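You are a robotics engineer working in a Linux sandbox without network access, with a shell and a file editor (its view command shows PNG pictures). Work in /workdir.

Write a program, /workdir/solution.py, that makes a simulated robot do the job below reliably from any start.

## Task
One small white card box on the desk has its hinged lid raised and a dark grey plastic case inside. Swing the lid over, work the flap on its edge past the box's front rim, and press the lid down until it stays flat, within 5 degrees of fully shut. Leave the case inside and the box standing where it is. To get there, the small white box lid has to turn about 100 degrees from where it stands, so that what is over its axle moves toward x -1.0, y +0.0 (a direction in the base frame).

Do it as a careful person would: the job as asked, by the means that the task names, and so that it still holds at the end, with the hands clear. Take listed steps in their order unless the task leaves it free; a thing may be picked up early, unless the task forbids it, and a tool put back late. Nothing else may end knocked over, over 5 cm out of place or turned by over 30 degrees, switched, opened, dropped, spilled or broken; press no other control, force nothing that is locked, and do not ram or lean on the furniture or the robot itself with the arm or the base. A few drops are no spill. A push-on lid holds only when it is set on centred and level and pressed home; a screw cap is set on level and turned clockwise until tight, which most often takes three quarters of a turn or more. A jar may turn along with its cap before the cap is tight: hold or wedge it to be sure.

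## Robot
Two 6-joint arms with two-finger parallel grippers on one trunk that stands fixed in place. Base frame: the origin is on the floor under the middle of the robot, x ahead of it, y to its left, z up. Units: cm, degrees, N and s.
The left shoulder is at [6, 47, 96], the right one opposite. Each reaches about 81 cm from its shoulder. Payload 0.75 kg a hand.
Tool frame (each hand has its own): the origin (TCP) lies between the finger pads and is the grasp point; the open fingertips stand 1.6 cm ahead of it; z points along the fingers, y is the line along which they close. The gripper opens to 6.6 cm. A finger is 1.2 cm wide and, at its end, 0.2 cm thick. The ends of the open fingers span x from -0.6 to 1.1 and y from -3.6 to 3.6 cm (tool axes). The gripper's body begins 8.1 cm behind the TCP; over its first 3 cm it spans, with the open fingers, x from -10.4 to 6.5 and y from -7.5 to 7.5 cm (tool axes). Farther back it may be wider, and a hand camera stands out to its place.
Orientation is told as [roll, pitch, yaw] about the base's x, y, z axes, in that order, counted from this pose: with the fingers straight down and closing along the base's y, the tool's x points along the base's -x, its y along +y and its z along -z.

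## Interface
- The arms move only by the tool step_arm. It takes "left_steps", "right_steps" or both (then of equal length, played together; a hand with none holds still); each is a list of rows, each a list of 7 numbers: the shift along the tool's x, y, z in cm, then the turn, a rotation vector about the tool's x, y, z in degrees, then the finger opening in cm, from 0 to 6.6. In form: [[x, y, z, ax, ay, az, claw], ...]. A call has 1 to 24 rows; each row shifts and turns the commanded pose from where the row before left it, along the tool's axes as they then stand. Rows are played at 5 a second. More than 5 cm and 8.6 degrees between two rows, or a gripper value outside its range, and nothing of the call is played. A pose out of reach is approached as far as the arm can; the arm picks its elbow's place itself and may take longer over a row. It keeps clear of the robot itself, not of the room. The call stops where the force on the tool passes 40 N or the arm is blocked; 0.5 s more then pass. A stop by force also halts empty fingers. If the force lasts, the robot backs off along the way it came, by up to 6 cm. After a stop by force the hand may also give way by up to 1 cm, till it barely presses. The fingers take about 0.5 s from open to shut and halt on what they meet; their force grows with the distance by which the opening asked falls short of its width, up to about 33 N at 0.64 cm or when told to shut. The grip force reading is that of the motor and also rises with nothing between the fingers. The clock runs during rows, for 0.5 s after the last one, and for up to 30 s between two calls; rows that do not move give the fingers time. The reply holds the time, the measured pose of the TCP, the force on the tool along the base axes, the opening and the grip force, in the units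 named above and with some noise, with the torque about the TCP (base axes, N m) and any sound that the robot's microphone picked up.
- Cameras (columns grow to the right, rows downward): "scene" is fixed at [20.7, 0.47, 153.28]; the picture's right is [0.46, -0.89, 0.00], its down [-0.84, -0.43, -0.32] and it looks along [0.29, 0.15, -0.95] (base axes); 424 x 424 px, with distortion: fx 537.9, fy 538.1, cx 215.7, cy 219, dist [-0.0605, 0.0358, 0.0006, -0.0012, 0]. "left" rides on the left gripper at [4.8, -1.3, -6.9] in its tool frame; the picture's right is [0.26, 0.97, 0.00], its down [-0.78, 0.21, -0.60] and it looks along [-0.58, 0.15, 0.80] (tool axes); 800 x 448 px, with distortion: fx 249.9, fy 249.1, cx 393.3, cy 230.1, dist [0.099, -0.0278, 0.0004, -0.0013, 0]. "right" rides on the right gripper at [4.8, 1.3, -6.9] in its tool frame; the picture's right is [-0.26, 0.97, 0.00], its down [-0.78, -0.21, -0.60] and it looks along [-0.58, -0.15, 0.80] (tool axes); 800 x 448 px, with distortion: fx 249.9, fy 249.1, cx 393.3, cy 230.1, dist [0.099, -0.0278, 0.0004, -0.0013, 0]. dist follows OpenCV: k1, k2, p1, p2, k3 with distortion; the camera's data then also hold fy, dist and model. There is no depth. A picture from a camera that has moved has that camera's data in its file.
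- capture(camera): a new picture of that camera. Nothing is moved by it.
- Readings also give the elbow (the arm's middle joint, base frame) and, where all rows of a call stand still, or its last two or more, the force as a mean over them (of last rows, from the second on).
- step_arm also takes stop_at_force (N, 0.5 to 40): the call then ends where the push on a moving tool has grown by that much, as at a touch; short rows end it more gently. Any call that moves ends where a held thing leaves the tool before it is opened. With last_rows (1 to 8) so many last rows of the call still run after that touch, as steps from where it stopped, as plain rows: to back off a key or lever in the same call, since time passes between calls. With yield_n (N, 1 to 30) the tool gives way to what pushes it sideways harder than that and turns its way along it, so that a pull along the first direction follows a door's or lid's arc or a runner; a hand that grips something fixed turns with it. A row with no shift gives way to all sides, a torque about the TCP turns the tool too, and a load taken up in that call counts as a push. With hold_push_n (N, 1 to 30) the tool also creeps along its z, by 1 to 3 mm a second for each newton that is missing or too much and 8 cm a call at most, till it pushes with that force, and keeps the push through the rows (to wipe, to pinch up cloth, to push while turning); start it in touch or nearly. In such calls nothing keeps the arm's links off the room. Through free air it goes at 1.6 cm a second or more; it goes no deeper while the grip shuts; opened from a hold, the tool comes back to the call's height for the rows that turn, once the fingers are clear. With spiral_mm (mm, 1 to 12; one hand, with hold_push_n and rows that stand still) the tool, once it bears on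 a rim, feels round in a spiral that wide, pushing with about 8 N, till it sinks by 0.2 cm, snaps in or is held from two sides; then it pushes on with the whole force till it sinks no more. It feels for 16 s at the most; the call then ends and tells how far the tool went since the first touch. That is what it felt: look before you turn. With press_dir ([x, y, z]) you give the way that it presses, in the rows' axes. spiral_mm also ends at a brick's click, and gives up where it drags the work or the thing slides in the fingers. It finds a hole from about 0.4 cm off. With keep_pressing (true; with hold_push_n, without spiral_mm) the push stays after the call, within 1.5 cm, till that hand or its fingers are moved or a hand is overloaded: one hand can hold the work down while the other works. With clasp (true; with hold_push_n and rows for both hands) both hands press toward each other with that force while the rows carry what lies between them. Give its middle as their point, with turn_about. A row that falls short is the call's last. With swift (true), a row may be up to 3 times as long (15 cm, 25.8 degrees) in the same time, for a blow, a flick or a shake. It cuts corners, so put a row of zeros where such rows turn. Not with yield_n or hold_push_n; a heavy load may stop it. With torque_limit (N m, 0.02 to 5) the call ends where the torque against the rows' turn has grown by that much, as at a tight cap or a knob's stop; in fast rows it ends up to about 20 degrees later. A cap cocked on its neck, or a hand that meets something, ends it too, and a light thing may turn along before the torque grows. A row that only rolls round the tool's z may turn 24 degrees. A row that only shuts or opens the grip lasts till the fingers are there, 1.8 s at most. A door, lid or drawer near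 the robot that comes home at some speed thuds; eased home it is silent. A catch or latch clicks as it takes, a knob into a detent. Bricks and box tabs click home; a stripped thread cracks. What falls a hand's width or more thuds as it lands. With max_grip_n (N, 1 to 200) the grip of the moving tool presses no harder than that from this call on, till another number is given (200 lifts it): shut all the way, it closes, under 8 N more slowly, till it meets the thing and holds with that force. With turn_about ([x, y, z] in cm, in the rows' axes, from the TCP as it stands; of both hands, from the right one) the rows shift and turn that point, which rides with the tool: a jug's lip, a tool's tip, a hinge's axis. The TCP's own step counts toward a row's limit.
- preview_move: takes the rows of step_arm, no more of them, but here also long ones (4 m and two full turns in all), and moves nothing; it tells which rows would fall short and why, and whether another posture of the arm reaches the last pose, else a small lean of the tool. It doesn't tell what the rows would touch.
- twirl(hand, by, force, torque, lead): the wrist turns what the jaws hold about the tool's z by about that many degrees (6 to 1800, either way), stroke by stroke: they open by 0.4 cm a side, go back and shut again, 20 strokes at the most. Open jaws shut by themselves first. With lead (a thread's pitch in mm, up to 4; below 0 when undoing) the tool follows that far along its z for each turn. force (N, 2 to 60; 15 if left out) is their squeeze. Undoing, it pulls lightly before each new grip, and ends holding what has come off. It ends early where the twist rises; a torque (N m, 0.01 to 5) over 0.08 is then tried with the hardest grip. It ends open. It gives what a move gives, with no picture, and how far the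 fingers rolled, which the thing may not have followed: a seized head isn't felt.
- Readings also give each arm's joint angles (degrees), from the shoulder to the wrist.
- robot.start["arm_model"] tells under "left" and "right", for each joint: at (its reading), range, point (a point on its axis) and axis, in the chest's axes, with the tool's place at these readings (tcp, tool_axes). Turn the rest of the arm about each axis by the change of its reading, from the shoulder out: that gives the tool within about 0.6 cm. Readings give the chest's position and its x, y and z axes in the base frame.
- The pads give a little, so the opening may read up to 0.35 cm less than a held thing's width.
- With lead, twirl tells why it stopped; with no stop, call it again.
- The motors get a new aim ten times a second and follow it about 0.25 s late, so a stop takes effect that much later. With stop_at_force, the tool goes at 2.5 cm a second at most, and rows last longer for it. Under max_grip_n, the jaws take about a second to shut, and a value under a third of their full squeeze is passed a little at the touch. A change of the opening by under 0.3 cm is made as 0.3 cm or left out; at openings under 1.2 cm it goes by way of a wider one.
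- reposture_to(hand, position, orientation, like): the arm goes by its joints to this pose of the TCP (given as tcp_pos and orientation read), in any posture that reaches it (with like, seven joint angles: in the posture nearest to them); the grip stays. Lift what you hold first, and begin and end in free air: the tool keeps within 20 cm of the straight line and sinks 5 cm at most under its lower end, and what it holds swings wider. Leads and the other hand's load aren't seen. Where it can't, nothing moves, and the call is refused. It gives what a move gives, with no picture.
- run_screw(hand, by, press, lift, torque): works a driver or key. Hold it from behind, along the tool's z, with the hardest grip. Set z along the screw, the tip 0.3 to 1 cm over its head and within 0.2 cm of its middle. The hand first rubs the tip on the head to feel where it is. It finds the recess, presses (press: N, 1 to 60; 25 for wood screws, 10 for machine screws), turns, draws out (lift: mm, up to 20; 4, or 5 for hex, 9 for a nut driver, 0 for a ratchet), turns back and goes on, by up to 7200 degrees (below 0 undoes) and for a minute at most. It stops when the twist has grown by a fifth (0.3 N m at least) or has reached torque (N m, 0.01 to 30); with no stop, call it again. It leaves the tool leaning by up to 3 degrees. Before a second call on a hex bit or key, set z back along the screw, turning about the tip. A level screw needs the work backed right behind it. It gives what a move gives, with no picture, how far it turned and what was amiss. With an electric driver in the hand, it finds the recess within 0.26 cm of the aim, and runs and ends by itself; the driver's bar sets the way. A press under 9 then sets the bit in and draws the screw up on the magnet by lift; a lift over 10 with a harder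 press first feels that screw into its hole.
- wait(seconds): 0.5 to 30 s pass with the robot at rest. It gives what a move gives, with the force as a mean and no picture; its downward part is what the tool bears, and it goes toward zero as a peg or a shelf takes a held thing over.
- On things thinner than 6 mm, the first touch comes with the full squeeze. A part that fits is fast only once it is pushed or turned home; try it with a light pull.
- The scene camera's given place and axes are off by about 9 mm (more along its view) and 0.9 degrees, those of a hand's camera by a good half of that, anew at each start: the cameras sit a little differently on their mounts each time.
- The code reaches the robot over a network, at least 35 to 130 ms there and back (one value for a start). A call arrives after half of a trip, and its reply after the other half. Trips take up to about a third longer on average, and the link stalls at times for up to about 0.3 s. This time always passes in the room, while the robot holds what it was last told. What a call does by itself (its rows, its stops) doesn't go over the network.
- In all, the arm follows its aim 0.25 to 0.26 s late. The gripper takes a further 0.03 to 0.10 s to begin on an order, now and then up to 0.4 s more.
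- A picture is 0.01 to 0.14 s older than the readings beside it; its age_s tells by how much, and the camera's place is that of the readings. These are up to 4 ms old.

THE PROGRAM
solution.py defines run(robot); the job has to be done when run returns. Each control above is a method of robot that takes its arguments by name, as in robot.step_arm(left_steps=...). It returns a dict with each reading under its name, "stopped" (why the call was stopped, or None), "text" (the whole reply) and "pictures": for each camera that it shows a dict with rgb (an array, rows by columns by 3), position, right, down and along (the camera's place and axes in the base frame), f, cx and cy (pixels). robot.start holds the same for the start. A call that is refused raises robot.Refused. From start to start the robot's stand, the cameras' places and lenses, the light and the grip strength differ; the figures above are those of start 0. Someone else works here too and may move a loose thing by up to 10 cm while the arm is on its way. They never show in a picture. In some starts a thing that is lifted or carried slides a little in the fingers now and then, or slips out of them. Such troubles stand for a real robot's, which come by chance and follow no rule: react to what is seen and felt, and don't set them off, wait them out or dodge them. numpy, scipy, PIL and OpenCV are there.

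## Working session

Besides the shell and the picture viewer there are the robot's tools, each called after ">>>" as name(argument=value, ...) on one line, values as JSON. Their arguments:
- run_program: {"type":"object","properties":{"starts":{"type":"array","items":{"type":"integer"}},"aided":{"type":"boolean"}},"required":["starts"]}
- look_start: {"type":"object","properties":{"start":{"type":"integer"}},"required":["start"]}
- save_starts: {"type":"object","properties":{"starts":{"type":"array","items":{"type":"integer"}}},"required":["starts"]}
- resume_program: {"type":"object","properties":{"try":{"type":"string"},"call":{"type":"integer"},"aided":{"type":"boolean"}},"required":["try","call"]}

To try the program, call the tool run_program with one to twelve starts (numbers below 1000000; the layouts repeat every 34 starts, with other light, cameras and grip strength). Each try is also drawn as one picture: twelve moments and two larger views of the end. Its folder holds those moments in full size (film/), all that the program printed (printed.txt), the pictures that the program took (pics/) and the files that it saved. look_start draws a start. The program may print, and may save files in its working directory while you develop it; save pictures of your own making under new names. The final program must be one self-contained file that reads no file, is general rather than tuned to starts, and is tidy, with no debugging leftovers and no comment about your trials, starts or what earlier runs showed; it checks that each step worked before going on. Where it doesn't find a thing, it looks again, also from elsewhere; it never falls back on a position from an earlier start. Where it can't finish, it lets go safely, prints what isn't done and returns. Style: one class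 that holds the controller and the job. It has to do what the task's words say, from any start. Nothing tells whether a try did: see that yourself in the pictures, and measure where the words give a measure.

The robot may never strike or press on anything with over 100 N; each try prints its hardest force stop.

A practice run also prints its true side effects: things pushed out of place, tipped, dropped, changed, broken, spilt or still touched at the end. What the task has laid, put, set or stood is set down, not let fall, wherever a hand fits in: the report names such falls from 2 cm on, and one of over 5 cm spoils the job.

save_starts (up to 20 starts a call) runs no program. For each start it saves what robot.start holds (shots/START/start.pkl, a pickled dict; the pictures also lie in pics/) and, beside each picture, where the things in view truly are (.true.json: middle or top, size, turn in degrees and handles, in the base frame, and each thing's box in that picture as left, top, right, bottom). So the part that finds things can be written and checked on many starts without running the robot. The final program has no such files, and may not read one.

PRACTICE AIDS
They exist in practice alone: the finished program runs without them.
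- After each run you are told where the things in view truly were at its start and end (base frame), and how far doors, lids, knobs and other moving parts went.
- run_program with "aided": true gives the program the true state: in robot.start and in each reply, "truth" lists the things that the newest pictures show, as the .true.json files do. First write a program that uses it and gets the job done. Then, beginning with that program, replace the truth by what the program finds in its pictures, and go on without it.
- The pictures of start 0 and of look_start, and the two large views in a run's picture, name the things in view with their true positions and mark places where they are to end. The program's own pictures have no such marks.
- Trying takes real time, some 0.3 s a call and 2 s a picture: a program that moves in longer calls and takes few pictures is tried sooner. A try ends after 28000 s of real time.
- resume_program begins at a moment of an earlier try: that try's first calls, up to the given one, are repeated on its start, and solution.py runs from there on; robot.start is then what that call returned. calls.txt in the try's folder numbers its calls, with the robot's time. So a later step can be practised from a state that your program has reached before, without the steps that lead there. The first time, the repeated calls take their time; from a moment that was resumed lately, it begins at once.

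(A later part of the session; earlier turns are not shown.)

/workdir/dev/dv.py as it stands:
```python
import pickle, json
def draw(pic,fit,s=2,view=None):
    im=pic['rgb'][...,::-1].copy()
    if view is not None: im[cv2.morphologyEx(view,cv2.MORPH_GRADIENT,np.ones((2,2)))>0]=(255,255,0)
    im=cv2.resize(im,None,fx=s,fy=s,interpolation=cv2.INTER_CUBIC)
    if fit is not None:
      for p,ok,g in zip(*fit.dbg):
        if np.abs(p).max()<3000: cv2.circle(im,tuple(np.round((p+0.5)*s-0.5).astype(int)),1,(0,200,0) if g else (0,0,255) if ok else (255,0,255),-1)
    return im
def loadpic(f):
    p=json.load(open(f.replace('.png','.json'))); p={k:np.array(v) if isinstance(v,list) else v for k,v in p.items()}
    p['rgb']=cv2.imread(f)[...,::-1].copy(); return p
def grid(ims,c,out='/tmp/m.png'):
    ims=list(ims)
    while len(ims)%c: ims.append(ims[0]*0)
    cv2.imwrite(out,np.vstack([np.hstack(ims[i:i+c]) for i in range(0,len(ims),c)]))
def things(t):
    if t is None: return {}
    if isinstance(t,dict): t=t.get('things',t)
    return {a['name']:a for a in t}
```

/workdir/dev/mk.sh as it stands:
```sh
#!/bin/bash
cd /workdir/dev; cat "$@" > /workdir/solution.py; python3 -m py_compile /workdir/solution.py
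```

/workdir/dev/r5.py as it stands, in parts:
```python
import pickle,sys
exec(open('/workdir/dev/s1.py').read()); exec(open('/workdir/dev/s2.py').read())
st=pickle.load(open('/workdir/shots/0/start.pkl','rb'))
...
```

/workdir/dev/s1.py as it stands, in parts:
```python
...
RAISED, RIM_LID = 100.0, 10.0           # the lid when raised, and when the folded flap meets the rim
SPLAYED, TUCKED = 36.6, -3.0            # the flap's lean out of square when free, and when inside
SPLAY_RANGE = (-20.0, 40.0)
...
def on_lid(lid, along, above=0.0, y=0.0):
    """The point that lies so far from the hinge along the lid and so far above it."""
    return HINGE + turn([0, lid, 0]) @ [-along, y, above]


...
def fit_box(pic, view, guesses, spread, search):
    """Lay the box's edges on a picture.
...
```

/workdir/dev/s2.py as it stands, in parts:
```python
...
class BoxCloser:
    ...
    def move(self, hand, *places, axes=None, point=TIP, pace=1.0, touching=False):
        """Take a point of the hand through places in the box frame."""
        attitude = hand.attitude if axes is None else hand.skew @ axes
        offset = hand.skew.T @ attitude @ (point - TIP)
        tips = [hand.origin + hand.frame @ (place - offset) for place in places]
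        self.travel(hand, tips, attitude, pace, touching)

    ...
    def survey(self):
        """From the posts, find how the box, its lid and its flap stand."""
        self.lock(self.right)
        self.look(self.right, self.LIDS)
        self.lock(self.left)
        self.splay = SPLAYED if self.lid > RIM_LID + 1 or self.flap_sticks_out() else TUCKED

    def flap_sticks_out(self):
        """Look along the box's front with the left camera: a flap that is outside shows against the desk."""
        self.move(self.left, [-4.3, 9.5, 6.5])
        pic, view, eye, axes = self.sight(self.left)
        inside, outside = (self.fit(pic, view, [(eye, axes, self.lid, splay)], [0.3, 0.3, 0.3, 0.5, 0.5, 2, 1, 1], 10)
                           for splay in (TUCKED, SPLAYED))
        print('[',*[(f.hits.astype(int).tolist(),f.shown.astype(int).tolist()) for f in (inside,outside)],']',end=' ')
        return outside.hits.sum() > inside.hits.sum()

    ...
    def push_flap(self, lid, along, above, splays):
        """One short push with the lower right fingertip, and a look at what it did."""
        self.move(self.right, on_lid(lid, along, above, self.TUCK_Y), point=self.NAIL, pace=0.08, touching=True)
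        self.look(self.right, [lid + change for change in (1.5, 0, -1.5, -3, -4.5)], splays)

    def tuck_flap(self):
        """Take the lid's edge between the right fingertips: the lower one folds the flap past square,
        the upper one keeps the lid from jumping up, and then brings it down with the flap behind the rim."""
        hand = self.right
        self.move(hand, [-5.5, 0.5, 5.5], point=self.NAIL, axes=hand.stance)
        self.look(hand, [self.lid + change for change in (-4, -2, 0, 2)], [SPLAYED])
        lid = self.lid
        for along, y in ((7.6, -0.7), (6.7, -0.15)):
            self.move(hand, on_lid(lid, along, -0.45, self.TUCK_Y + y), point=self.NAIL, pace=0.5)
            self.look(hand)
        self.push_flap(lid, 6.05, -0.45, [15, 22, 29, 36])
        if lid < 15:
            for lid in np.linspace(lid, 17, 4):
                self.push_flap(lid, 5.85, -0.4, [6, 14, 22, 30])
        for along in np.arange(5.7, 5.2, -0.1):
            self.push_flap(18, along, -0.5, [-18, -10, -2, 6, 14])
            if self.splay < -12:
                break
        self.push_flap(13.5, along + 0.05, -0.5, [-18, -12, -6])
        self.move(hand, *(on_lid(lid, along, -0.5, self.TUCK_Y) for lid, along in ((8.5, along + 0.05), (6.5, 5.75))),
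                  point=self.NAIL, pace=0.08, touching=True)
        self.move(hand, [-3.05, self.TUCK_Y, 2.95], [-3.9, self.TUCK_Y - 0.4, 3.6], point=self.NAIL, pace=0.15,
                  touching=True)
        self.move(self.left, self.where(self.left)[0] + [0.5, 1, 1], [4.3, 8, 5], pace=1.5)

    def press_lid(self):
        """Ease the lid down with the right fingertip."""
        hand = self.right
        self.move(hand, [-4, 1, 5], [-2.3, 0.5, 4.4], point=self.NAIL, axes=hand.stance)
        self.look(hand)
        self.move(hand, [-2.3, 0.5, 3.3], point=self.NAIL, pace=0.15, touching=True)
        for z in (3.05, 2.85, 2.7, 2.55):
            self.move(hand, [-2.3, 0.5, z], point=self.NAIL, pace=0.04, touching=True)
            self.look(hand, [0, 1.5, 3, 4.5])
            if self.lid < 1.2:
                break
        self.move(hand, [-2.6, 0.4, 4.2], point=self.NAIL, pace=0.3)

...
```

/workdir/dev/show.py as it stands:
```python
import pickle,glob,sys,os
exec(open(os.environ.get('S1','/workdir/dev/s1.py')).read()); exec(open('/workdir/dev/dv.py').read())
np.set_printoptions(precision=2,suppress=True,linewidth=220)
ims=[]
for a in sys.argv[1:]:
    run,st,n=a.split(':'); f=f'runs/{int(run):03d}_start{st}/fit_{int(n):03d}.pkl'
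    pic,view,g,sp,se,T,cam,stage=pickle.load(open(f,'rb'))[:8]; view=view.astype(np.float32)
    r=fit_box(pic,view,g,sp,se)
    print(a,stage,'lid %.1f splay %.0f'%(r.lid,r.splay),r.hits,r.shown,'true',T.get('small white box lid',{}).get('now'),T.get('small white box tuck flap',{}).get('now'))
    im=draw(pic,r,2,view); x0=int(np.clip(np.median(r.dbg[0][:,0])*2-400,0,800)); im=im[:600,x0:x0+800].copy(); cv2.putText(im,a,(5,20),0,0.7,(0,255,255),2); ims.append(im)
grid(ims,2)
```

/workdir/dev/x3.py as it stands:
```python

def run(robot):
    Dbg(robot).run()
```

```bash
cd /workdir; python3 dev/show.py 25:23:88 25:23:89 25:23:67 24:44:89
```

```text
25:23:88 survey lid 0.3 splay -3 [90. 69.  0.] [91. 72.  0.] true None None
25:23:89 survey lid 0.4 splay 36 [81. 69. 26.] [82. 72. 39.] true None None
25:23:67 survey lid 5.8 splay 37 [104.  98.  26.] [105.  98.  42.] true None None
24:44:89 survey lid 1.1 splay 36 [40. 49. 37.] [58. 56. 39.] true -0.0 -0.2
```

View /tmp/m.png

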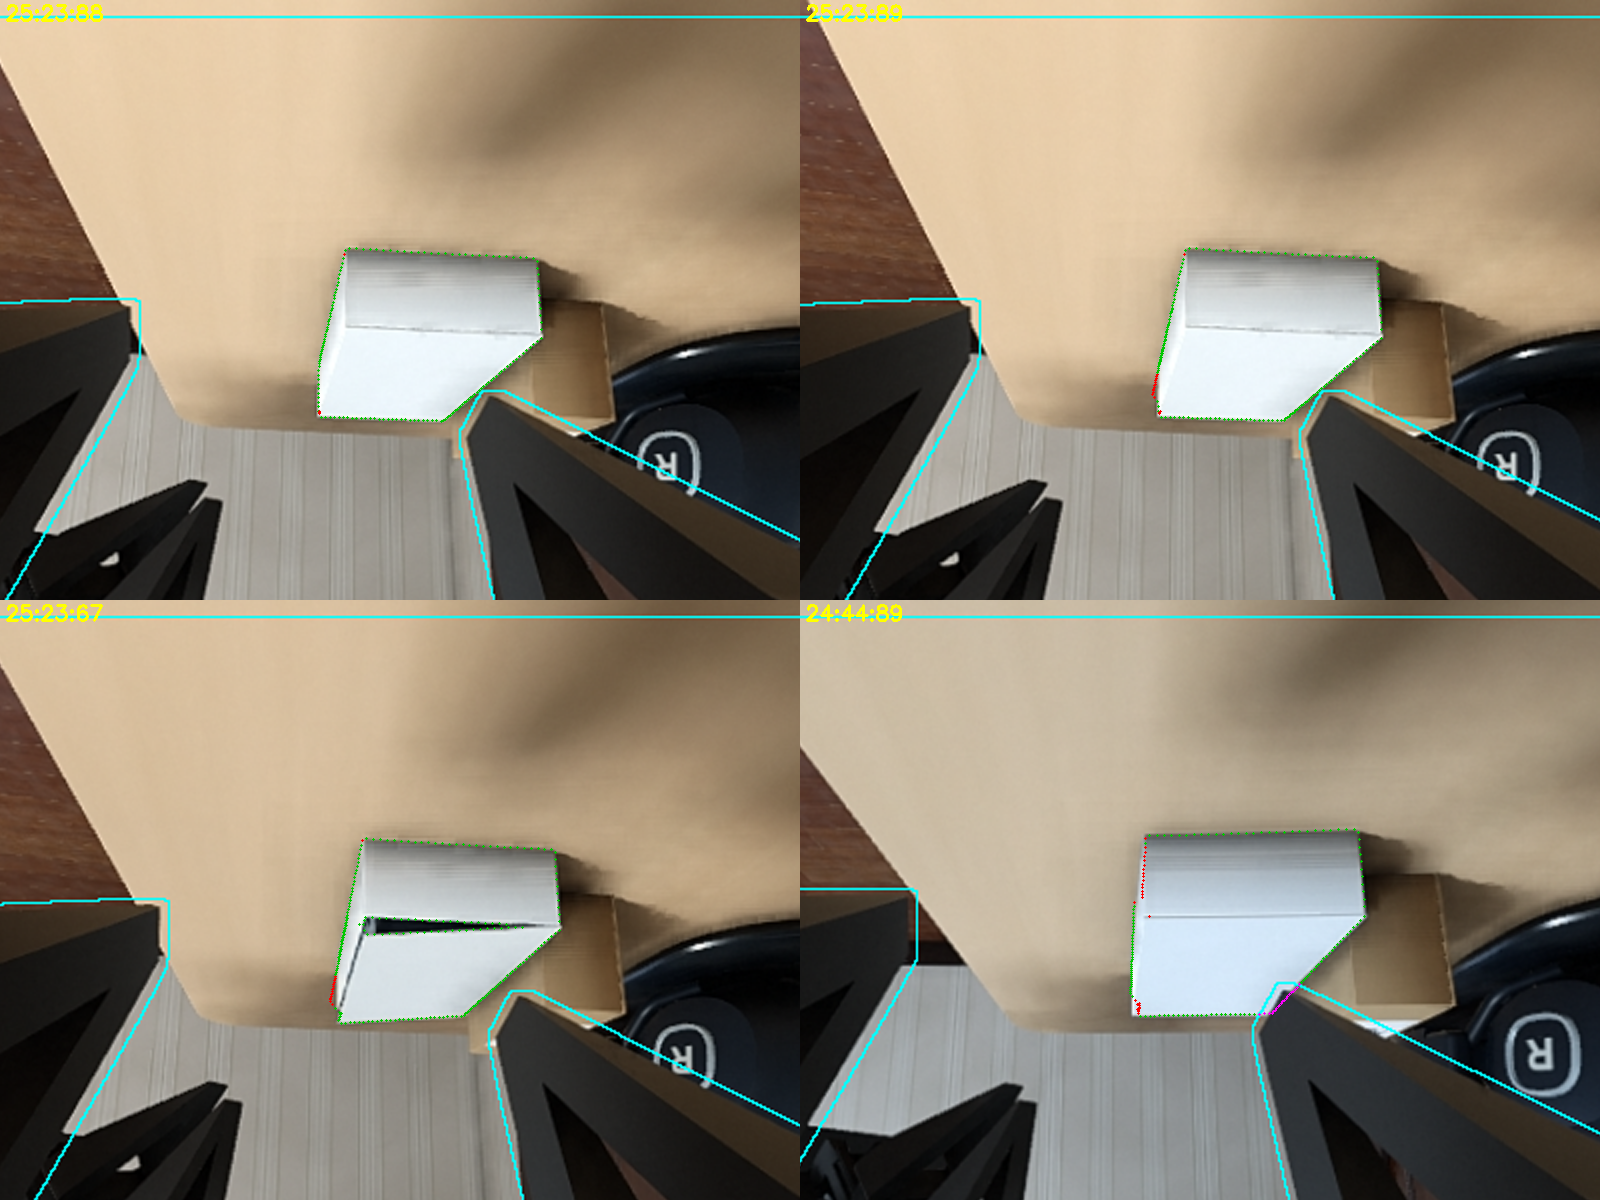

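```bash
cd /workdir; cat > dev/fl.py <<'EOF'
import pickle,glob,sys,os
exec(open('/workdir/dev/s1.py').read())
np.set_printoptions(precision=1,suppress=True,linewidth=220)
for d in sys.argv[1:]:
  prev=None
  for f in sorted(glob.glob(d+'/fit_*.pkl')):
    pic,view,g,sp,se,T,cam,stage=pickle.load(open(f,'rb'))[:8]
    if cam=='left' and stage=='survey' and sp[-2:]==[1,1]:
        r=fit_box(pic,view.astype(np.float32),g,sp,se)
        if g[0][3]<0: prev=r; continue
        print(f[5:-4],g[0][0],prev.eye,'lid %.1f'%g[0][2],prev.hits.astype(int),prev.shown.astype(int),r.hits.astype(int),r.shown.astype(int),int(r.hits.sum()-prev.hits.sum()),T.get('small white box tuck flap',{}).get('now'))
EOF
python3 dev/fl.py runs/020_start1[13] runs/024_* runs/025_start{14,15,17,23}
```

```text
020_start11/fit_056 [-3.5 17.8 10. ] [-3.5 17.9 10. ] lid 8.4 [91 84  0] [122 116   2] [90 81 42] [93 82 43] 38 -36.9
020_start11/fit_089 [-4.1 17.9 10.2] [-4.1 17.9 10.2] lid 5.8 [103  82   1] [112 115   1] [40 74 38] [83 82 42] -34 3.8
020_start11/fit_110 [-4.1 18.  10. ] [-4.1 18.  10.1] lid 0.8 [86 54  0] [91 57  0] [33 51 38] [57 58 39] -18 -0.2
020_start13/fit_056 [-3.7 19.2  9.8] [-3.7 19.2  9.8] lid 4.5 [74 88  0] [108  91   1] [72 89 41] [81 89 42] 40 -40.0
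020_start13/fit_089 [-3.5 19.2  9.9] [-3.7 19.6 10.2] lid 8.7 [90 98  0] [122 132   2] [90 98 42] [95 99 43] 42 -36.7
020_start13/fit_122 [-3.8 19.3  9.8] [-3.8 19.4  9.8] lid 7.4 [114  94   0] [120 123   2] [86 90  0] [91 90 42] -32 4.4
020_start13/fit_143 [-3.8 19.3  9.8] [-3.8 19.  10.1] lid -0.1 [90 67  0] [91 73  0] [29 61 38] [59 74 39] -29 -0.2
024_start12/fit_066 [-3.1 18.9  9.8] [-3.  19.1  9.6] lid 6.5 [107 126   0] [118 126   1] [88 94  2] [92 94 43] -49 4.1
024_start12/fit_095 [-3.1 18.7  9.3] [-3.2 18.9  9.2] lid -0.2 [ 48 102   0] [ 50 102   0] [56 70  0] [60 70 40] -24 -0.2
024_start31/fit_066 [-2.9 16.4  9.8] [-2.9 16.5  9.9] lid 4.2 [ 64 116   0] [ 68 116   1] [66 84  1] [68 84 42] -29 2.8
024_start31/fit_087 [-3.1 16.6  9.7] [-3.1 16.7  9.8] lid -0.0 [89 96  0] [91 96  0] [54 62  1] [56 62 40] -68 -0.2
024_start33/fit_067 [-3.2 19.   9.9] [-3.3 19.2  9.9] lid 6.6 [114 105   1] [118 107   1] [86 92  1] [90 93 43] -41 4.1
024_start33/fit_089 [-3.1 19.   9.7] [-3.1 19.2  9.7] lid -0.1 [ 88 103   0] [ 91 103   0] [56 70  1] [59 70 40] -64 -0.2
024_start44/fit_067 [-4.2 18.  10. ] [-4.1 18.1 10. ] lid 5.8 [109  81   1] [112 112   1] [84 71  5] [84 78 42] -31 3.7
024_start44/fit_089 [-3.9 18.   9.7] [-3.9 18.   9.8] lid 0.0 [89 57  0] [91 58  0] [40 49 37] [58 56 39] -20 -0.2
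024_start48/fit_070 [-2.5 19.7 10.5] [-2.6 19.9 10.5] lid 5.8 [ 75 123   0] [ 77 123   1] [74 90  1] [76 90 42] -33 4.2
024_start48/fit_091 [-2.4 19.6 10.4] [-2.5 19.7 10.4] lid 0.9 [ 49 110   0] [ 52 110   0] [47 74  1] [50 74 40] -37 0.8
025_start14/fit_067 [-3.7 19.4 10.5] [-3.7 19.5 10.6] lid 7.6 [115  89   2] [119 118   2] [87 85  2] [90 85 43] -32 None
025_start14/fit_089 [-3.6 19.4 10.4] [-3.6 19.5 10.5] lid 0.1 [89 67  0] [91 71  0] [55 62  0] [57 62 40] -39 None
025_start15/fit_067 [-2.9 18.8 10.3] [-3.  19.2 10.2] lid 5.4 [ 72 119   1] [ 74 119   1] [71 86  3] [73 86 43] -32 None
025_start15/fit_088 [-2.8 18.8 10.1] [-2.9 19.1 10.1] lid -0.0 [48 97  0] [50 97  0] [46 66  1] [48 66 40] -32 None
025_start17/fit_068 [-3.6 18.8  9.8] [-3.5 18.9  9.8] lid 7.5 [117  97   2] [119 126   2] [89 94  1] [92 94 43] -32 None
025_start17/fit_089 [-3.4 18.7  9.7] [-3.4 18.8  9.7] lid 0.3 [87 76  0] [91 84  0] [56 69  0] [58 69 40] -38 None
025_start23/fit_067 [-5.  18.4 10.2] [-5.  18.6 10.2] lid 5.9 [109 132   1] [116 132   1] [104  98  26] [105  98  42] -14 None
025_start23/fit_089 [-5.  18.5  9.9] [-5.1 18.8 10. ] lid -0.4 [90 69  0] [91 72  0] [81 69 26] [82 72 39] 17 None
025_start23/fit_125 [-4.  18.3 10.1] [-3.9 19.2 10. ] lid -0.3 [89 59  0] [91 60  0] [47 45 22] [58 57 40] -34 None
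```

```bash
cd /workdir; python3 - <<'EOF'
s=open('dev/s2.py').read()
def rep(a,b):
    global s
    assert s.count(a)==1,(s.count(a),a)
    s=s.replace(a,b)
rep('''        self.splay = SPLAYED if self.lid > RIM_LID + 1 or self.flap_sticks_out() else TUCKED
''','''        loose = self.lid > RIM_LID + 1 or (self.lid > FLAT_LID and self.flap_sticks_out())
        self.splay = SPLAYED if loose else TUCKED
''')
rep('''self.move(self.left, [-4.3, 9.5, 6.5])''','''self.move(self.left, [-2.8, 18.5, 10], point=self.left.eye)''')
rep('''        self.push_flap(13.5, along + 0.05, -0.5, [-18, -12, -6])
        self.move(hand, *(on_lid(lid, along, -0.5, self.TUCK_Y) for lid, along in ((8.5, along + 0.05), (6.5, 5.75))),
                  point=self.NAIL, pace=0.08, touching=True)
''','''        self.push_flap(13.5, 5.62, -0.5, [-18, -12, -6])
        self.move(hand, on_lid(8.5, 5.62, -0.5, self.TUCK_Y), on_lid(6.5, 5.75, -0.5, self.TUCK_Y),
                  point=self.NAIL, pace=0.08, touching=True)
''')
rep("if self.lid < 1.2:","if self.lid < FLAT_LID:")
open('dev/s2.py','w').write(s)
s=open('dev/s1.py').read()
rep('''SPLAYED, TUCKED =''','''FLAT_LID = 1.2                          # the lid gets this low only with the flap inside
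SPLAYED, TUCKED =''')
open('dev/s1.py','w').write(s)
EOF
dev/mk.sh s1.py s2.py dv.py dbg.py x3.py
```

```text
(no output)
```

>>> run_program(starts=[16,18,19,23,48], aided=true)

```text
start 16: the program ran to its end; ended at 116 s after 81 calls; force stops 0; side effects: none; picture: runs/026_start16/film.png
truly, at the start (base frame, cm): small white box lid middle [49.0, 1.1, 76.4], turned to 99.6 degrees (shut 0.0, open 150.0); small white box tuck flap middle [49.1, 1.1, 79.5], turned to -36.6 degrees (shut -40.0, open 20.0); board case middle [45.5, 1.0, 72.0], turned -90.0 degrees; small white box middle [45.4, 1.0, 71.9], turned -90.0 degrees; brown camera box middle [50.5, 0.1, 73.0], turned -91.0 degrees; brown camera box lid middle [52.0, 0.1, 73.0], turned to -0.0 degrees (shut 0.0, open 150.0); right speaker grille middle [76.1, 23.3, 84.9], turned -91.0 degrees; headphones middle [64.6, -8.9, 74.4], turned -90.0 degrees; right ear cup middle [61.7, -1.9, 75.6], turned to 0.0 degrees (shut 0.0, open 25.0); computer mouse middle [40.8, 30.5, 59.0], turned -77.0 degrees; left ear cup middle [67.5, -1.9, 75.6], turned to -0.0 degrees (shut 0.0, open -25.0); mouse mat middle [43.9, 30.4, 56.9], turned -90.0 degrees; desk crank middle [35.7, 4.6, 60.2], turned to -0.0 degrees (shut 0.0, open 14400.0); headphone pouch middle [69.5, -4.1, 71.2], turned -90.0 degrees; right speaker middle [84.8, 23.2, 83.6], turned -91.0 degrees; right key middle [34.6, 42.0, 59.3], slid to -0.0 (shut 0.0, open 0.4)
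truly, at the end (base frame, cm): small white box lid middle [45.8, 1.1, 73.3], turned to -0.0 degrees (shut 0.0, open 150.0); small white box middle [45.8, 1.1, 71.9], turned -88.0 degrees; brown camera box middle [50.5, 0.1, 73.0], turned -90.0 degrees; brown camera box lid middle [52.0, 0.1, 73.0], turned to -0.0 degrees (shut 0.0, open 150.0); computer mouse middle [40.8, 30.5, 59.0], turned -77.0 degrees; wooden writing slope middle [50.6, 57.4, 74.1], turned -89.0 degrees; headphones middle [64.6, -8.9, 74.4], turned -90.0 degrees; right speaker grille middle [76.1, 23.3, 84.9], turned -91.0 degrees; right key middle [34.6, 42.0, 59.3], slid to -0.0 (shut 0.0, open 0.4); Up key middle [36.5, 43.9, 59.4], slid to -0.0 (shut 0.0, open 0.4); mouse mat middle [43.9, 30.4, 56.9], turned -90.0 degrees; down key middle [34.6, 43.9, 59.3], slid to -0.0 (shut 0.0, open 0.4); right ear cup middle [61.7, -1.9, 75.6], turned to 0.0 degrees (shut 0.0, open 25.0); left key middle [34.6, 45.8, 59.3], slid to -0.0 (shut 0.0, open 0.4)
truly, parts that move: small white box lid turns from 0 (shut) to 150 (open) degrees: 99.6 at the start, -0 to 99.6 on the way, -0 at the end; small white box tuck flap turns from -40 (shut) to 20 (open) degrees: -36.6 at the start, -36.9 to 20 on the way, -0.2 at the end; brown camera box lid turns from 0 (shut) to 150 (open) degrees: -0 at the start, -0 to -0 on the way, -0 at the end; right ear cup turns from 0 (shut) to 25 (open) degrees: 0 at the start, 0 to 0 on the way, 0 at the end; left ear cup turns from 0 (shut) to -25 (open) degrees: -0 at the start, -0 to -0 on the way, -0 at the end; desk crank turns from 0 (shut) to 14400 (open) degrees: -0 at the start, -0 to -0 on the way, -0 at the end; right key slides from 0 (shut) to 4 (open)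 mm: -0 at the start, -0 to -0 on the way, -0 at the end; Up key slides from 0 (shut) to 4 (open) mm: -0 at the start, -0 to -0 on the way, -0 at the end
surve  100.0/37 (99.6/-36.6); swing  19.6/38 (19.4/-36.9); tuck_  13.7/-20 (13.8/20.0); [ ([77, 127, 0], [79, 127, 2]) ([76, 95, 2], [78, 95, 43]) ] surve  8.0/-3 (7.1/4.6); surve  -0.2/-3 (-0.0/-0.2); The box is shut: its flap is inside and its lid 0.0 degrees from flat.

start 18: the program ran to its end; ended at 117 s after 87 calls; force stops 0; side effects: none; picture: runs/026_start18/film.png
truly, at the start (base frame, cm): small white box lid middle [49.0, 1.1, 76.4], turned to 99.6 degrees (shut 0.0, open 150.0); small white box tuck flap middle [49.1, 1.1, 79.5], turned to -36.6 degrees (shut -40.0, open 20.0); board case middle [45.5, 1.0, 72.0], turned -90.0 degrees; brown camera box middle [50.5, 0.1, 73.0], turned -91.0 degrees; small white box middle [45.4, 1.0, 71.9], turned -90.0 degrees; brown camera box lid middle [52.0, 0.1, 73.0], turned to -0.0 degrees (shut 0.0, open 150.0); right ear cup middle [61.7, -1.9, 75.6], turned to 0.0 degrees (shut 0.0, open 25.0); headphones middle [64.6, -8.9, 74.4], turned -90.0 degrees; left ear cup middle [67.5, -1.9, 75.6], turned to -0.0 degrees (shut 0.0, open -25.0); right speaker grille middle [76.1, 23.3, 84.9], turned -91.0 degrees; desk crank middle [35.7, 4.6, 60.2], turned to -0.0 degrees (shut 0.0, open 14400.0); headphone pouch middle [69.5, -4.2, 71.2], turned -90.0 degrees; computer mouse middle [40.8, 30.5, 59.0], turned -77.0 degrees
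truly, at the end (base frame, cm): small white box lid middle [45.4, 1.3, 73.3], turned to -0.0 degrees (shut 0.0, open 150.0); small white box middle [45.4, 1.3, 71.9], turned -91.0 degrees; brown camera box middle [50.5, 0.1, 73.0], turned -91.0 degrees; computer mouse middle [40.8, 30.5, 59.0], turned -77.0 degrees; brown camera box lid middle [52.0, 0.1, 73.0], turned to -0.0 degrees (shut 0.0, open 150.0); wooden writing slope middle [50.7, 57.4, 74.1], turned -89.0 degrees; headphones middle [64.6, -8.9, 74.4], turned -90.0 degrees; right key middle [34.6, 42.0, 59.3], slid to -0.0 (shut 0.0, open 0.4); right speaker grille middle [76.1, 23.3, 84.9], turned -91.0 degrees; mouse mat middle [43.9, 30.4, 56.9], turned -90.0 degrees; right ear cup middle [61.7, -1.9, 75.6], turned to 0.0 degrees (shut 0.0, open 25.0)
truly, parts that move: small white box lid turns from 0 (shut) to 150 (open) degrees: 99.6 at the start, -0 to 99.6 on the way, -0 at the end; small white box tuck flap turns from -40 (shut) to 20 (open) degrees: -36.6 at the start, -36.9 to 20 on the way, -0.2 at the end; brown camera box lid turns from 0 (shut) to 150 (open) degrees: -0 at the start, -0 to -0 on the way, -0 at the end; right ear cup turns from 0 (shut) to 25 (open) degrees: 0 at the start, 0 to 0 on the way, 0 at the end; left ear cup turns from 0 (shut) to -25 (open) degrees: -0 at the start, -0 to -0 on the way, -0 at the end; desk crank turns from 0 (shut) to 14400 (open) degrees: -0 at the start, -0 to -0 on the way, -0 at the end; right key slides from 0 (shut) to 4 (open) mm: -0 at the start, -0 to -0 on the way, -0 at the end; down key slides from 0 (shut) to 4 (open) mm: -0 at the start, -0 to -0 on the way, -0 at the end
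surve  99.6/37 (99.6/-36.6); swing  19.9/37 (19.9/-36.9); tuck_  11.1/-20 (11.0/19.0); [ ([75, 133, 0], [77, 133, 2]) ([77, 100, 1], [77, 100, 42]) ] surve  7.3/-3 (6.3/4.3); surve  -0.4/-3 (-0.0/-0.2); The box is shut: its flap is inside and its lid 0.0 degrees from flat.

start 19: the program ran to its end; ended at 107 s after 79 calls; force stops 0; side effects: none; picture: runs/026_start19/film.png
truly, at the start (base frame, cm): small white box lid middle [49.0, -3.9, 76.4], turned to 99.6 degrees (shut 0.0, open 150.0); small white box tuck flap middle [49.1, -3.9, 79.5], turned to -36.6 degrees (shut -40.0, open 20.0); board case middle [45.5, -4.0, 72.0], turned -90.0 degrees; brown camera box middle [50.5, -4.9, 73.0], turned -91.0 degrees; small white box middle [45.4, -4.0, 71.9], turned -90.0 degrees; brown camera box lid middle [52.0, -4.9, 73.0], turned to -0.0 degrees (shut 0.0, open 150.0); headphones middle [64.6, -13.9, 74.4], turned -90.0 degrees; right ear cup middle [61.7, -6.9, 75.6], turned to 0.0 degrees (shut 0.0, open 25.0); left ear cup middle [67.5, -6.9, 75.6], turned to -0.0 degrees (shut 0.0, open -25.0); desk crank middle [35.7, -0.4, 60.2], turned to -0.0 degrees (shut 0.0, open 14400.0); headphone pouch middle [69.5, -9.1, 71.2], turned -90.0 degrees; computer mouse middle [40.8, 25.5, 59.0], turned -77.0 degrees; right speaker grille middle [76.1, 18.3, 84.9], turned -91.0 degrees
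truly, at the end (base frame, cm): small white box lid middle [45.7, -4.0, 73.3], turned to -0.0 degrees (shut 0.0, open 150.0); brown camera box middle [50.5, -4.9, 73.0], turned -90.0 degrees; small white box middle [45.7, -4.0, 71.9], turned -86.0 degrees; brown camera box lid middle [52.0, -4.9, 73.0], turned to -0.0 degrees (shut 0.0, open 150.0); wooden writing slope middle [50.6, 52.4, 74.1], turned -89.0 degrees; headphones middle [64.6, -13.9, 74.4], turned -90.0 degrees; right ear cup middle [61.7, -6.9, 75.6], turned to 0.0 degrees (shut 0.0, open 25.0); right speaker grille middle [76.1, 18.3, 84.9], turned -91.0 degrees; mouse mat middle [43.9, 25.4, 56.9], turned -90.0 degrees; left ear cup middle [67.5, -6.9, 75.6], turned to -0.0 degrees (shut 0.0, open -25.0)
truly, parts that move: small white box lid turns from 0 (shut) to 150 (open) degrees: 99.6 at the start, -0 to 99.6 on the way, -0 at the end; small white box tuck flap turns from -40 (shut) to 20 (open) degrees: -36.6 at the start, -36.9 to 20 on the way, -0.2 at the end; brown camera box lid turns from 0 (shut) to 150 (open) degrees: -0 at the start, -0 to -0 on the way, -0 at the end; right ear cup turns from 0 (shut) to 25 (open) degrees: 0 at the start, 0 to 0 on the way, 0 at the end; left ear cup turns from 0 (shut) to -25 (open) degrees: -0 at the start, -0 to -0 on the way, -0 at the end; desk crank turns from 0 (shut) to 14400 (open) degrees: -0 at the start, -0 to -0 on the way, -0 at the end; right key slides from 0 (shut) to 4 (open) mm: -0 at the start, -0 to -0 on the way, -0 at the end; down key slides from 0 (shut) to 4 (open) mm: -0 at the start, -0 to -0 on the way, -0 at the end
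surve  99.9/37 (99.6/-36.6); swing  18.5/33 (18.4/-36.9); tuck_  13.9/-20 (13.5/20.0); [ ([72, 120, 0], [74, 120, 1]) ([71, 87, 1], [73, 87, 42]) ] surve  5.8/-3 (5.0/3.7); surve  0.3/-3 (-0.0/-0.2); The box is shut: its flap is inside and its lid 0.3 degrees from flat.

start 23: the program ran to its end; ended at 111 s after 79 calls; force stops 0; side effects: none; picture: runs/026_start23/film.png
truly, at the start (base frame, cm): small white box lid middle [49.0, -3.9, 76.4], turned to 99.6 degrees (shut 0.0, open 150.0); small white box tuck flap middle [49.1, -3.9, 79.5], turned to -36.6 degrees (shut -40.0, open 20.0); board case middle [45.5, -4.0, 72.0], turned -90.0 degrees; small white box middle [45.4, -4.0, 71.9], turned -90.0 degrees; brown camera box middle [50.5, -4.9, 73.0], turned -91.0 degrees; brown camera box lid middle [52.0, -4.9, 73.0], turned to -0.0 degrees (shut 0.0, open 150.0); right ear cup middle [61.7, -6.9, 75.6], turned to 0.0 degrees (shut 0.0, open 25.0); desk crank middle [35.7, -0.4, 60.2], turned to -0.0 degrees (shut 0.0, open 14400.0); computer mouse middle [40.8, 25.5, 59.0], turned -77.0 degrees; mouse mat middle [43.9, 25.4, 56.9], turned -90.0 degrees; headphones middle [64.6, -13.9, 74.4], turned -90.0 degrees; right speaker grille middle [76.1, 18.3, 84.9], turned -91.0 degrees; left ear cup middle [67.5, -6.9, 75.6], turned to -0.0 degrees (shut 0.0, open -25.0); right key middle [34.6, 37.0, 59.3], slid to -0.0 (shut 0.0, open 0.4); down key middle [34.6, 38.9, 59.3], slid to -0.0 (shut 0.0, open 0.4); left key middle [34.6, 40.8, 59.3], slid to -0.0 (shut 0.0, open 0.4)
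truly, at the end (base frame, cm): small white box lid middle [45.6, -4.0, 73.3], turned to -0.0 degrees (shut 0.0, open 150.0); brown camera box middle [50.5, -4.9, 73.0], turned -91.0 degrees; small white box middle [45.6, -4.0, 71.9], turned -86.0 degrees; brown camera box lid middle [52.0, -4.9, 73.0], turned to -0.0 degrees (shut 0.0, open 150.0); wooden writing slope middle [50.7, 52.4, 74.1], turned -89.0 degrees; headphones middle [64.6, -13.9, 74.4], turned -90.0 degrees; right ear cup middle [61.7, -6.9, 75.6], turned to 0.0 degrees (shut 0.0, open 25.0); computer mouse middle [40.8, 25.5, 59.0], turned -77.0 degrees; right speaker grille middle [76.1, 18.3, 84.9], turned -91.0 degrees; mouse mat middle [43.9, 25.4, 56.9], turned -90.0 degrees; left ear cup middle [67.5, -6.9, 75.6], turned to -0.0 degrees (shut 0.0, open -25.0)
truly, parts that move: small white box lid turns from 0 (shut) to 150 (open) degrees: 99.6 at the start, -0 to 99.6 on the way, -0 at the end; small white box tuck flap turns from -40 (shut) to 20 (open) degrees: -36.6 at the start, -36.9 to 20 on the way, -0.2 at the end; brown camera box lid turns from 0 (shut) to 150 (open) degrees: -0 at the start, -0 to -0 on the way, -0 at the end; right ear cup turns from 0 (shut) to 25 (open) degrees: 0 at the start, 0 to 0 on the way, 0 at the end; desk crank turns from 0 (shut) to 14400 (open) degrees: -0 at the start, -0 to -0 on the way, -0 at the end; left ear cup turns from 0 (shut) to -25 (open) degrees: -0 at the start, -0 to -0 on the way, -0 at the end; right key slides from 0 (shut) to 4 (open) mm: -0 at the start, -0 to -0 on the way, -0 at the end; down key slides from 0 (shut) to 4 (open) mm: -0 at the start, -0 to -0 on the way, -0 at the end
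left stance 1; surve  100.0/37 (99.6/-36.6); swing  20.0/37 (20.1/-36.9); tuck_  15.0/-19 (14.1/20.0); [ ([72, 131, 0], [74, 131, 1]) ([73, 98, 2], [73, 98, 42]) ] surve  5.3/-3 (4.7/3.5); surve  -1.3/-3 (-0.0/-0.2); The box is shut: its flap is inside and its lid 0.0 degrees from flat.

start 48: the program ran to its end; ended at 113 s after 79 calls; force stops 0; side effects: none; picture: runs/026_start48/film.png
truly, at the start (base frame, cm): small white box lid middle [49.0, 1.1, 76.4], turned to 99.6 degrees (shut 0.0, open 150.0); small white box tuck flap middle [49.1, 1.1, 79.5], turned to -36.6 degrees (shut -40.0, open 20.0); board case middle [45.5, 1.0, 72.0], turned -90.0 degrees; small white box middle [45.4, 1.0, 71.9], turned -90.0 degrees; brown camera box middle [50.5, 0.1, 73.0], turned -91.0 degrees; brown camera box lid middle [52.0, 0.1, 73.0], turned to -0.0 degrees (shut 0.0, open 150.0); right ear cup middle [61.7, -1.9, 75.6], turned to 0.0 degrees (shut 0.0, open 25.0); headphones middle [64.6, -8.9, 74.4], turned -90.0 degrees; desk crank middle [35.7, 4.6, 60.2], turned to -0.0 degrees (shut 0.0, open 14400.0); left ear cup middle [67.5, -1.9, 75.6], turned to -0.0 degrees (shut 0.0, open -25.0)
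truly, at the end (base frame, cm): small white box lid middle [45.6, 1.2, 73.3], turned to 0.3 degrees (shut 0.0, open 150.0); small white box middle [45.6, 1.2, 71.9], turned -90.0 degrees; brown camera box middle [50.5, 0.1, 73.0], turned -91.0 degrees; brown camera box lid middle [52.0, 0.1, 73.0], turned to -0.0 degrees (shut 0.0, open 150.0); computer mouse middle [40.8, 30.5, 59.0], turned -77.0 degrees; wooden writing slope middle [50.7, 57.4, 74.1], turned -89.0 degrees; headphones middle [64.6, -8.9, 74.4], turned -90.0 degrees; right speaker grille middle [76.1, 23.3, 84.9], turned -91.0 degrees; mouse mat middle [43.9, 30.4, 56.9], turned -90.0 degrees; right ear cup middle [61.7, -1.9, 75.6], turned to 0.0 degrees (shut 0.0, open 25.0)
truly, parts that move: small white box lid turns from 0 (shut) to 150 (open) degrees: 99.6 at the start, 0.3 to 99.6 on the way, 0.3 at the end; small white box tuck flap turns from -40 (shut) to 20 (open) degrees: -36.6 at the start, -36.9 to 20 on the way, 0.1 at the end; brown camera box lid turns from 0 (shut) to 150 (open) degrees: -0 at the start, -0 to -0 on the way, -0 at the end; right ear cup turns from 0 (shut) to 25 (open) degrees: 0 at the start, 0 to 0 on the way, 0 at the end; desk crank turns from 0 (shut) to 14400 (open) degrees: -0 at the start, -0 to -0 on the way, -0 at the end; left ear cup turns from 0 (shut) to -25 (open) degrees: -0 at the start, -0 to -0 on the way, -0 at the end; right key slides from 0 (shut) to 4 (open) mm: -0 at the start, -0 to -0 on the way, -0 at the end; down key slides from 0 (shut) to 4 (open) mm: -0 at the start, -0 to -0 on the way, -0 at the end
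surve  100.2/37 (99.6/-36.6); swing  19.5/36 (19.5/-36.9); tuck_  13.4/-20 (13.1/20.0); [ ([72, 123, 0], [75, 123, 1]) ([41, 84, 39], [87, 92, 43]) ] surve  6.5/-3 (5.9/4.1); surve  0.8/-3 (0.3/0.1); The box is shut: its flap is inside and its lid 0.8 degrees from flat.
```

```bash
cd /workdir; cat > dev/x6.py <<'EOF'

class Faulty(Dbg):
    done=set()
    def once(self,k):
        if k in self.done: return False
        self.done.add(k); return True
    def search(self):
        super().search(); print('found',self.place.round(1),round(self.yaw),end='; ')
        if self.once('a'):
            k=int(abs(self.robot.start['left_tcp_pos'][1])*100)%3
            self.place=self.place+[[-4,8,0],[0,-9,0],[5,5,0]][k]
            for h in (self.left,self.right): h.origin=self.place
    def back_box(self):
        if self.once('b'): raise RuntimeError('fault b')
        super().back_box()
    def push_flap(self,*a):
        super().push_flap(*a)
        if a[1]<5.8 and self.once('c'): raise RuntimeError('fault c')
def run(robot):
    Faulty(robot).run()
EOF
dev/mk.sh s1.py s2.py dv.py dbg.py x6.py
```

```text
(no output)
```

>>> run_program(starts=[34,35,36], aided=true)

```text
start 34: the program ran to its end; ended at 230 s after 137 calls; force stops 0; side effects: none; picture: runs/027_start34/film.png
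truly, at the start (base frame, cm): small white box lid middle [54.0, 6.1, 76.4], turned to 99.6 degrees (shut 0.0, open 150.0); small white box tuck flap middle [54.1, 6.1, 79.5], turned to -36.6 degrees (shut -40.0, open 20.0); board case middle [50.5, 6.0, 72.0], turned -90.0 degrees; small white box middle [50.4, 6.0, 71.9], turned -90.0 degrees; brown camera box middle [55.5, 5.1, 73.0], turned -91.0 degrees; brown camera box lid middle [57.0, 5.1, 73.0], turned to -0.0 degrees (shut 0.0, open 150.0); desk crank middle [40.7, 9.6, 60.2], turned to -0.0 degrees (shut 0.0, open 14400.0); right ear cup middle [66.7, 3.1, 75.6], turned to 0.0 degrees (shut 0.0, open 25.0); computer mouse middle [45.8, 35.5, 59.0], turned -77.0 degrees; mouse mat middle [48.9, 35.4, 56.9], turned -90.0 degrees; headphones middle [69.6, -3.9, 74.4], turned -90.0 degrees; left ear cup middle [72.5, 3.1, 75.6], turned to -0.0 degrees (shut 0.0, open -25.0)
truly, at the end (base frame, cm): small white box lid middle [50.9, 6.0, 73.4], turned to 1.0 degrees (shut 0.0, open 150.0); small white box middle [50.9, 6.0, 71.9], turned -84.0 degrees; brown camera box middle [55.8, 5.1, 73.0], turned -88.0 degrees; brown camera box lid middle [57.3, 5.1, 73.0], turned to -0.0 degrees (shut 0.0, open 150.0); computer mouse middle [45.8, 35.5, 59.0], turned -77.0 degrees; desk crank middle [40.7, 9.6, 60.2], turned to -0.0 degrees (shut 0.0, open 14400.0)
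truly, parts that move: small white box lid turns from 0 (shut) to 150 (open) degrees: 99.6 at the start, 1 to 105.8 on the way, 1 at the end; small white box tuck flap turns from -40 (shut) to 20 (open) degrees: -36.6 at the start, -40 to 20 on the way, 0.8 at the end; brown camera box lid turns from 0 (shut) to 150 (open) degrees: -0 at the start, -0 to -0 on the way, -0 at the end; desk crank turns from 0 (shut) to 14400 (open) degrees: -0 at the start, -0 to -0 on the way, -0 at the end; right ear cup turns from 0 (shut) to 25 (open) degrees: 0 at the start, 0 to 0 on the way, 0 at the end; left ear cup turns from 0 (shut) to -25 (open) degrees: -0 at the start, -0 to -0 on the way, -0 at the end; right key slides from 0 (shut) to 4 (open) mm: -0 at the start, -0 to -0 on the way, -0 at the end; left key slides from 0 (shut) to 4 (open) mm: -0 at the start, -0 to -0 on the way, -0 at the end
found [51.5  5.9 69.7] -1; left stance 3; left stance 2; Drawing back: the left camera does not show the box where it was.
found [51.7  6.1 69.2] -4; right stance 2; right stance 1; left stance 1; surve  106.5/37 (105.8/-40.0); swing  19.0/40 (19.0/-40.0); Drawing back: fault b.
found [51.6  6.1 69.5] -3; right stance 2; right stance 1; left stance 1; surve  17.5/37 (17.4/-40.0); Drawing back: fault c.
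found [51.6  6.3 69.3] -3; right stance 2; right stance 1; left stance 1; surve  11.7/37 (11.5/-36.9); tuck_  12.6/-20 (12.2/20.0); surve  1.0/-3 (1.0/0.8); The box is shut: its flap is inside and its lid 1.0 degrees from flat.

start 35: the program ran to its end; ended at 248 s after 162 calls; force stops 1, the hardest at 40 N; side effects: none; picture: runs/027_start35/film.png
truly, at the start (base frame, cm): small white box lid middle [49.0, -3.9, 76.4], turned to 99.6 degrees (shut 0.0, open 150.0); small white box tuck flap middle [49.1, -3.9, 79.5], turned to -36.6 degrees (shut -40.0, open 20.0); board case middle [45.5, -4.0, 72.0], turned -90.0 degrees; small white box middle [45.4, -4.0, 71.9], turned -90.0 degrees; brown camera box middle [50.5, -4.9, 73.0], turned -91.0 degrees; brown camera box lid middle [52.0, -4.9, 73.0], turned to -0.0 degrees (shut 0.0, open 150.0); headphones middle [64.6, -13.9, 74.4], turned -90.0 degrees; right ear cup middle [61.7, -6.9, 75.6], turned to 0.0 degrees (shut 0.0, open 25.0); desk crank middle [35.7, -0.4, 60.2], turned to -0.0 degrees (shut 0.0, open 14400.0); left ear cup middle [67.5, -6.9, 75.6], turned to -0.0 degrees (shut 0.0, open -25.0); headphone pouch middle [69.5, -9.1, 71.2], turned -90.0 degrees; computer mouse middle [40.8, 25.5, 59.0], turned -77.0 degrees; mouse mat middle [43.9, 25.4, 56.9], turned -90.0 degrees; right speaker grille middle [76.1, 18.3, 84.9], turned -91.0 degrees
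truly, at the end (base frame, cm): small white box lid middle [45.7, -4.0, 73.3], turned to -0.0 degrees (shut 0.0, open 150.0); brown camera box middle [50.6, -4.9, 73.0], turned -89.0 degrees; small white box middle [45.7, -4.0, 71.9], turned -85.0 degrees; brown camera box lid middle [52.1, -4.9, 73.0], turned to -0.0 degrees (shut 0.0, open 150.0); wooden writing slope middle [50.6, 52.4, 74.1], turned -89.0 degrees; headphones middle [64.6, -13.9, 74.4], turned -90.0 degrees; right ear cup middle [61.7, -6.9, 75.6], turned to 0.0 degrees (shut 0.0, open 25.0); computer mouse middle [40.8, 25.5, 59.0], turned -77.0 degrees; right speaker grille middle [76.1, 18.3, 84.9], turned -91.0 degrees; mouse mat middle [43.9, 25.4, 56.9], turned -90.0 degrees; left ear cup middle [67.5, -6.9, 75.6], turned to -0.0 degrees (shut 0.0, open -25.0)
truly, parts that move: small white box lid turns from 0 (shut) to 150 (open) degrees: 99.6 at the start, -0 to 99.6 on the way, -0 at the end; small white box tuck flap turns from -40 (shut) to 20 (open) degrees: -36.6 at the start, -36.9 to 20 on the way, -0.2 at the end; brown camera box lid turns from 0 (shut) to 150 (open) degrees: -0 at the start, -0 to -0 on the way, -0 at the end; right ear cup turns from 0 (shut) to 25 (open) degrees: 0 at the start, 0 to 0 on the way, 0 at the end; desk crank turns from 0 (shut) to 14400 (open) degrees: -0 at the start, -0 to -0 on the way, -0 at the end; left ear cup turns from 0 (shut) to -25 (open) degrees: -0 at the start, -0 to -0 on the way, -0 at the end; right key slides from 0 (shut) to 4 (open) mm: -0 at the start, -0 to -0 on the way, -0 at the end; down key slides from 0 (shut) to 4 (open) mm: -0 at the start, -0 to -0 on the way, -0 at the end
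found [44.3 -3.8 72.1] 1; left stance 3; surve  99.4/37 (99.6/-36.6); Drawing back: the left arm was stopped (stopped in row 6 (left hand): the force on the tool passed its limit at 40 N (the readings are from after the stop); the commanded pose is now the measured one).
found [44.3 -3.8 72.1] 1; surve  98.8/37 (99.6/-36.7); swing  18.3/38 (18.2/-36.9); Drawing back: fault b.
found [44.4 -3.7 71.9] 1; surve  14.8/37 (14.9/-36.9); Drawing back: fault c.
found [44.3 -3.6 72. ] 4; surve  11.4/37 (11.0/-36.9); tuck_  15.4/-20 (14.8/19.2); [ ([72, 119, 0], [74, 119, 1]) ([71, 86, 1], [73, 86, 42]) ] surve  5.5/-3 (4.8/3.6); surve  0.1/-3 (-0.0/-0.2); The box is shut: its flap is inside and its lid 0.1 degrees from flat.

start 36: the program ran to its end; ended at 264 s after 165 calls; force stops 0; side effects: none; picture: runs/027_start36/film.png
truly, at the start (base frame, cm): small white box lid middle [49.0, 1.1, 76.4], turned to 99.6 degrees (shut 0.0, open 150.0); small white box tuck flap middle [49.1, 1.1, 79.5], turned to -36.6 degrees (shut -40.0, open 20.0); board case middle [45.5, 1.0, 72.0], turned -90.0 degrees; brown camera box middle [50.5, 0.1, 73.0], turned -91.0 degrees; small white box middle [45.4, 1.0, 71.9], turned -90.0 degrees; brown camera box lid middle [52.0, 0.1, 73.0], turned to -0.0 degrees (shut 0.0, open 150.0); right ear cup middle [61.7, -1.9, 75.6], turned to 0.0 degrees (shut 0.0, open 25.0); headphones middle [64.6, -8.9, 74.4], turned -90.0 degrees; left ear cup middle [67.5, -1.9, 75.6], turned to -0.0 degrees (shut 0.0, open -25.0); desk crank middle [35.7, 4.6, 60.2], turned to -0.0 degrees (shut 0.0, open 14400.0); right speaker grille middle [76.1, 23.3, 84.9], turned -91.0 degrees; computer mouse middle [40.8, 30.5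, 59.0], turned -77.0 degrees; headphone pouch middle [69.5, -4.2, 71.2], turned -90.0 degrees; mouse mat middle [43.9, 30.4, 56.9], turned -90.0 degrees
truly, at the end (base frame, cm): small white box lid middle [45.0, 1.2, 73.3], turned to -0.0 degrees (shut 0.0, open 150.0); small white box middle [45.0, 1.2, 71.9], turned -86.0 degrees; brown camera box middle [50.5, 0.1, 73.0], turned -91.0 degrees; computer mouse middle [40.8, 30.5, 59.0], turned -77.0 degrees; brown camera box lid middle [52.0, 0.1, 73.0], turned to -0.0 degrees (shut 0.0, open 150.0); headphones middle [64.6, -8.9, 74.4], turned -90.0 degrees; wooden writing slope middle [50.7, 57.4, 74.1], turned -89.0 degrees; right speaker grille middle [76.1, 23.3, 84.9], turned -91.0 degrees; right ear cup middle [61.7, -1.9, 75.6], turned to 0.0 degrees (shut 0.0, open 25.0); mouse mat middle [43.9, 30.4, 56.9], turned -90.0 degrees
truly, parts that move: small white box lid turns from 0 (shut) to 150 (open) degrees: 99.6 at the start, -0 to 99.6 on the way, -0 at the end; small white box tuck flap turns from -40 (shut) to 20 (open) degrees: -36.6 at the start, -36.9 to 20 on the way, -0.2 at the end; brown camera box lid turns from 0 (shut) to 150 (open) degrees: -0 at the start, -0 to -0 on the way, -0 at the end; right ear cup turns from 0 (shut) to 25 (open) degrees: 0 at the start, 0 to 0 on the way, 0 at the end; left ear cup turns from 0 (shut) to -25 (open) degrees: -0 at the start, -0 to -0 on the way, -0 at the end; desk crank turns from 0 (shut) to 14400 (open) degrees: -0 at the start, -0 to -0 on the way, -0 at the end; right key slides from 0 (shut) to 4 (open) mm: -0 at the start, -0 to -0 on the way, -0 at the end; down key slides from 0 (shut) to 4 (open) mm: -0 at the start, -0 to -0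 on the way, -0 at the end
found [47.1  0.4 71. ] 0; left stance 2; Drawing back: the left camera does not show the box where it was.
found [47.5  0.1 69.7] 0; surve  99.9/37 (99.6/-36.6); swing  17.8/39 (17.6/-36.9); Drawing back: fault b.
found [47.3  0.2 70.5] 0; surve  17.5/37 (17.3/-36.9); Drawing back: fault c.
found [47.3  0.3 70.4] 3; [ ([82, 111, 1], [85, 116, 12]) ([81, 83, 43], [82, 83, 43]) ] surve  11.0/37 (10.5/-36.9); tuck_  15.5/-20 (15.3/20.0); [ ([64, 129, 0], [68, 129, 0]) ([65, 96, 2], [68, 96, 41]) ] surve  3.8/-3 (3.0/2.4); surve  0.2/-3 (-0.0/-0.2); The box is shut: its flap is inside and its lid 0.2 degrees from flat.
```

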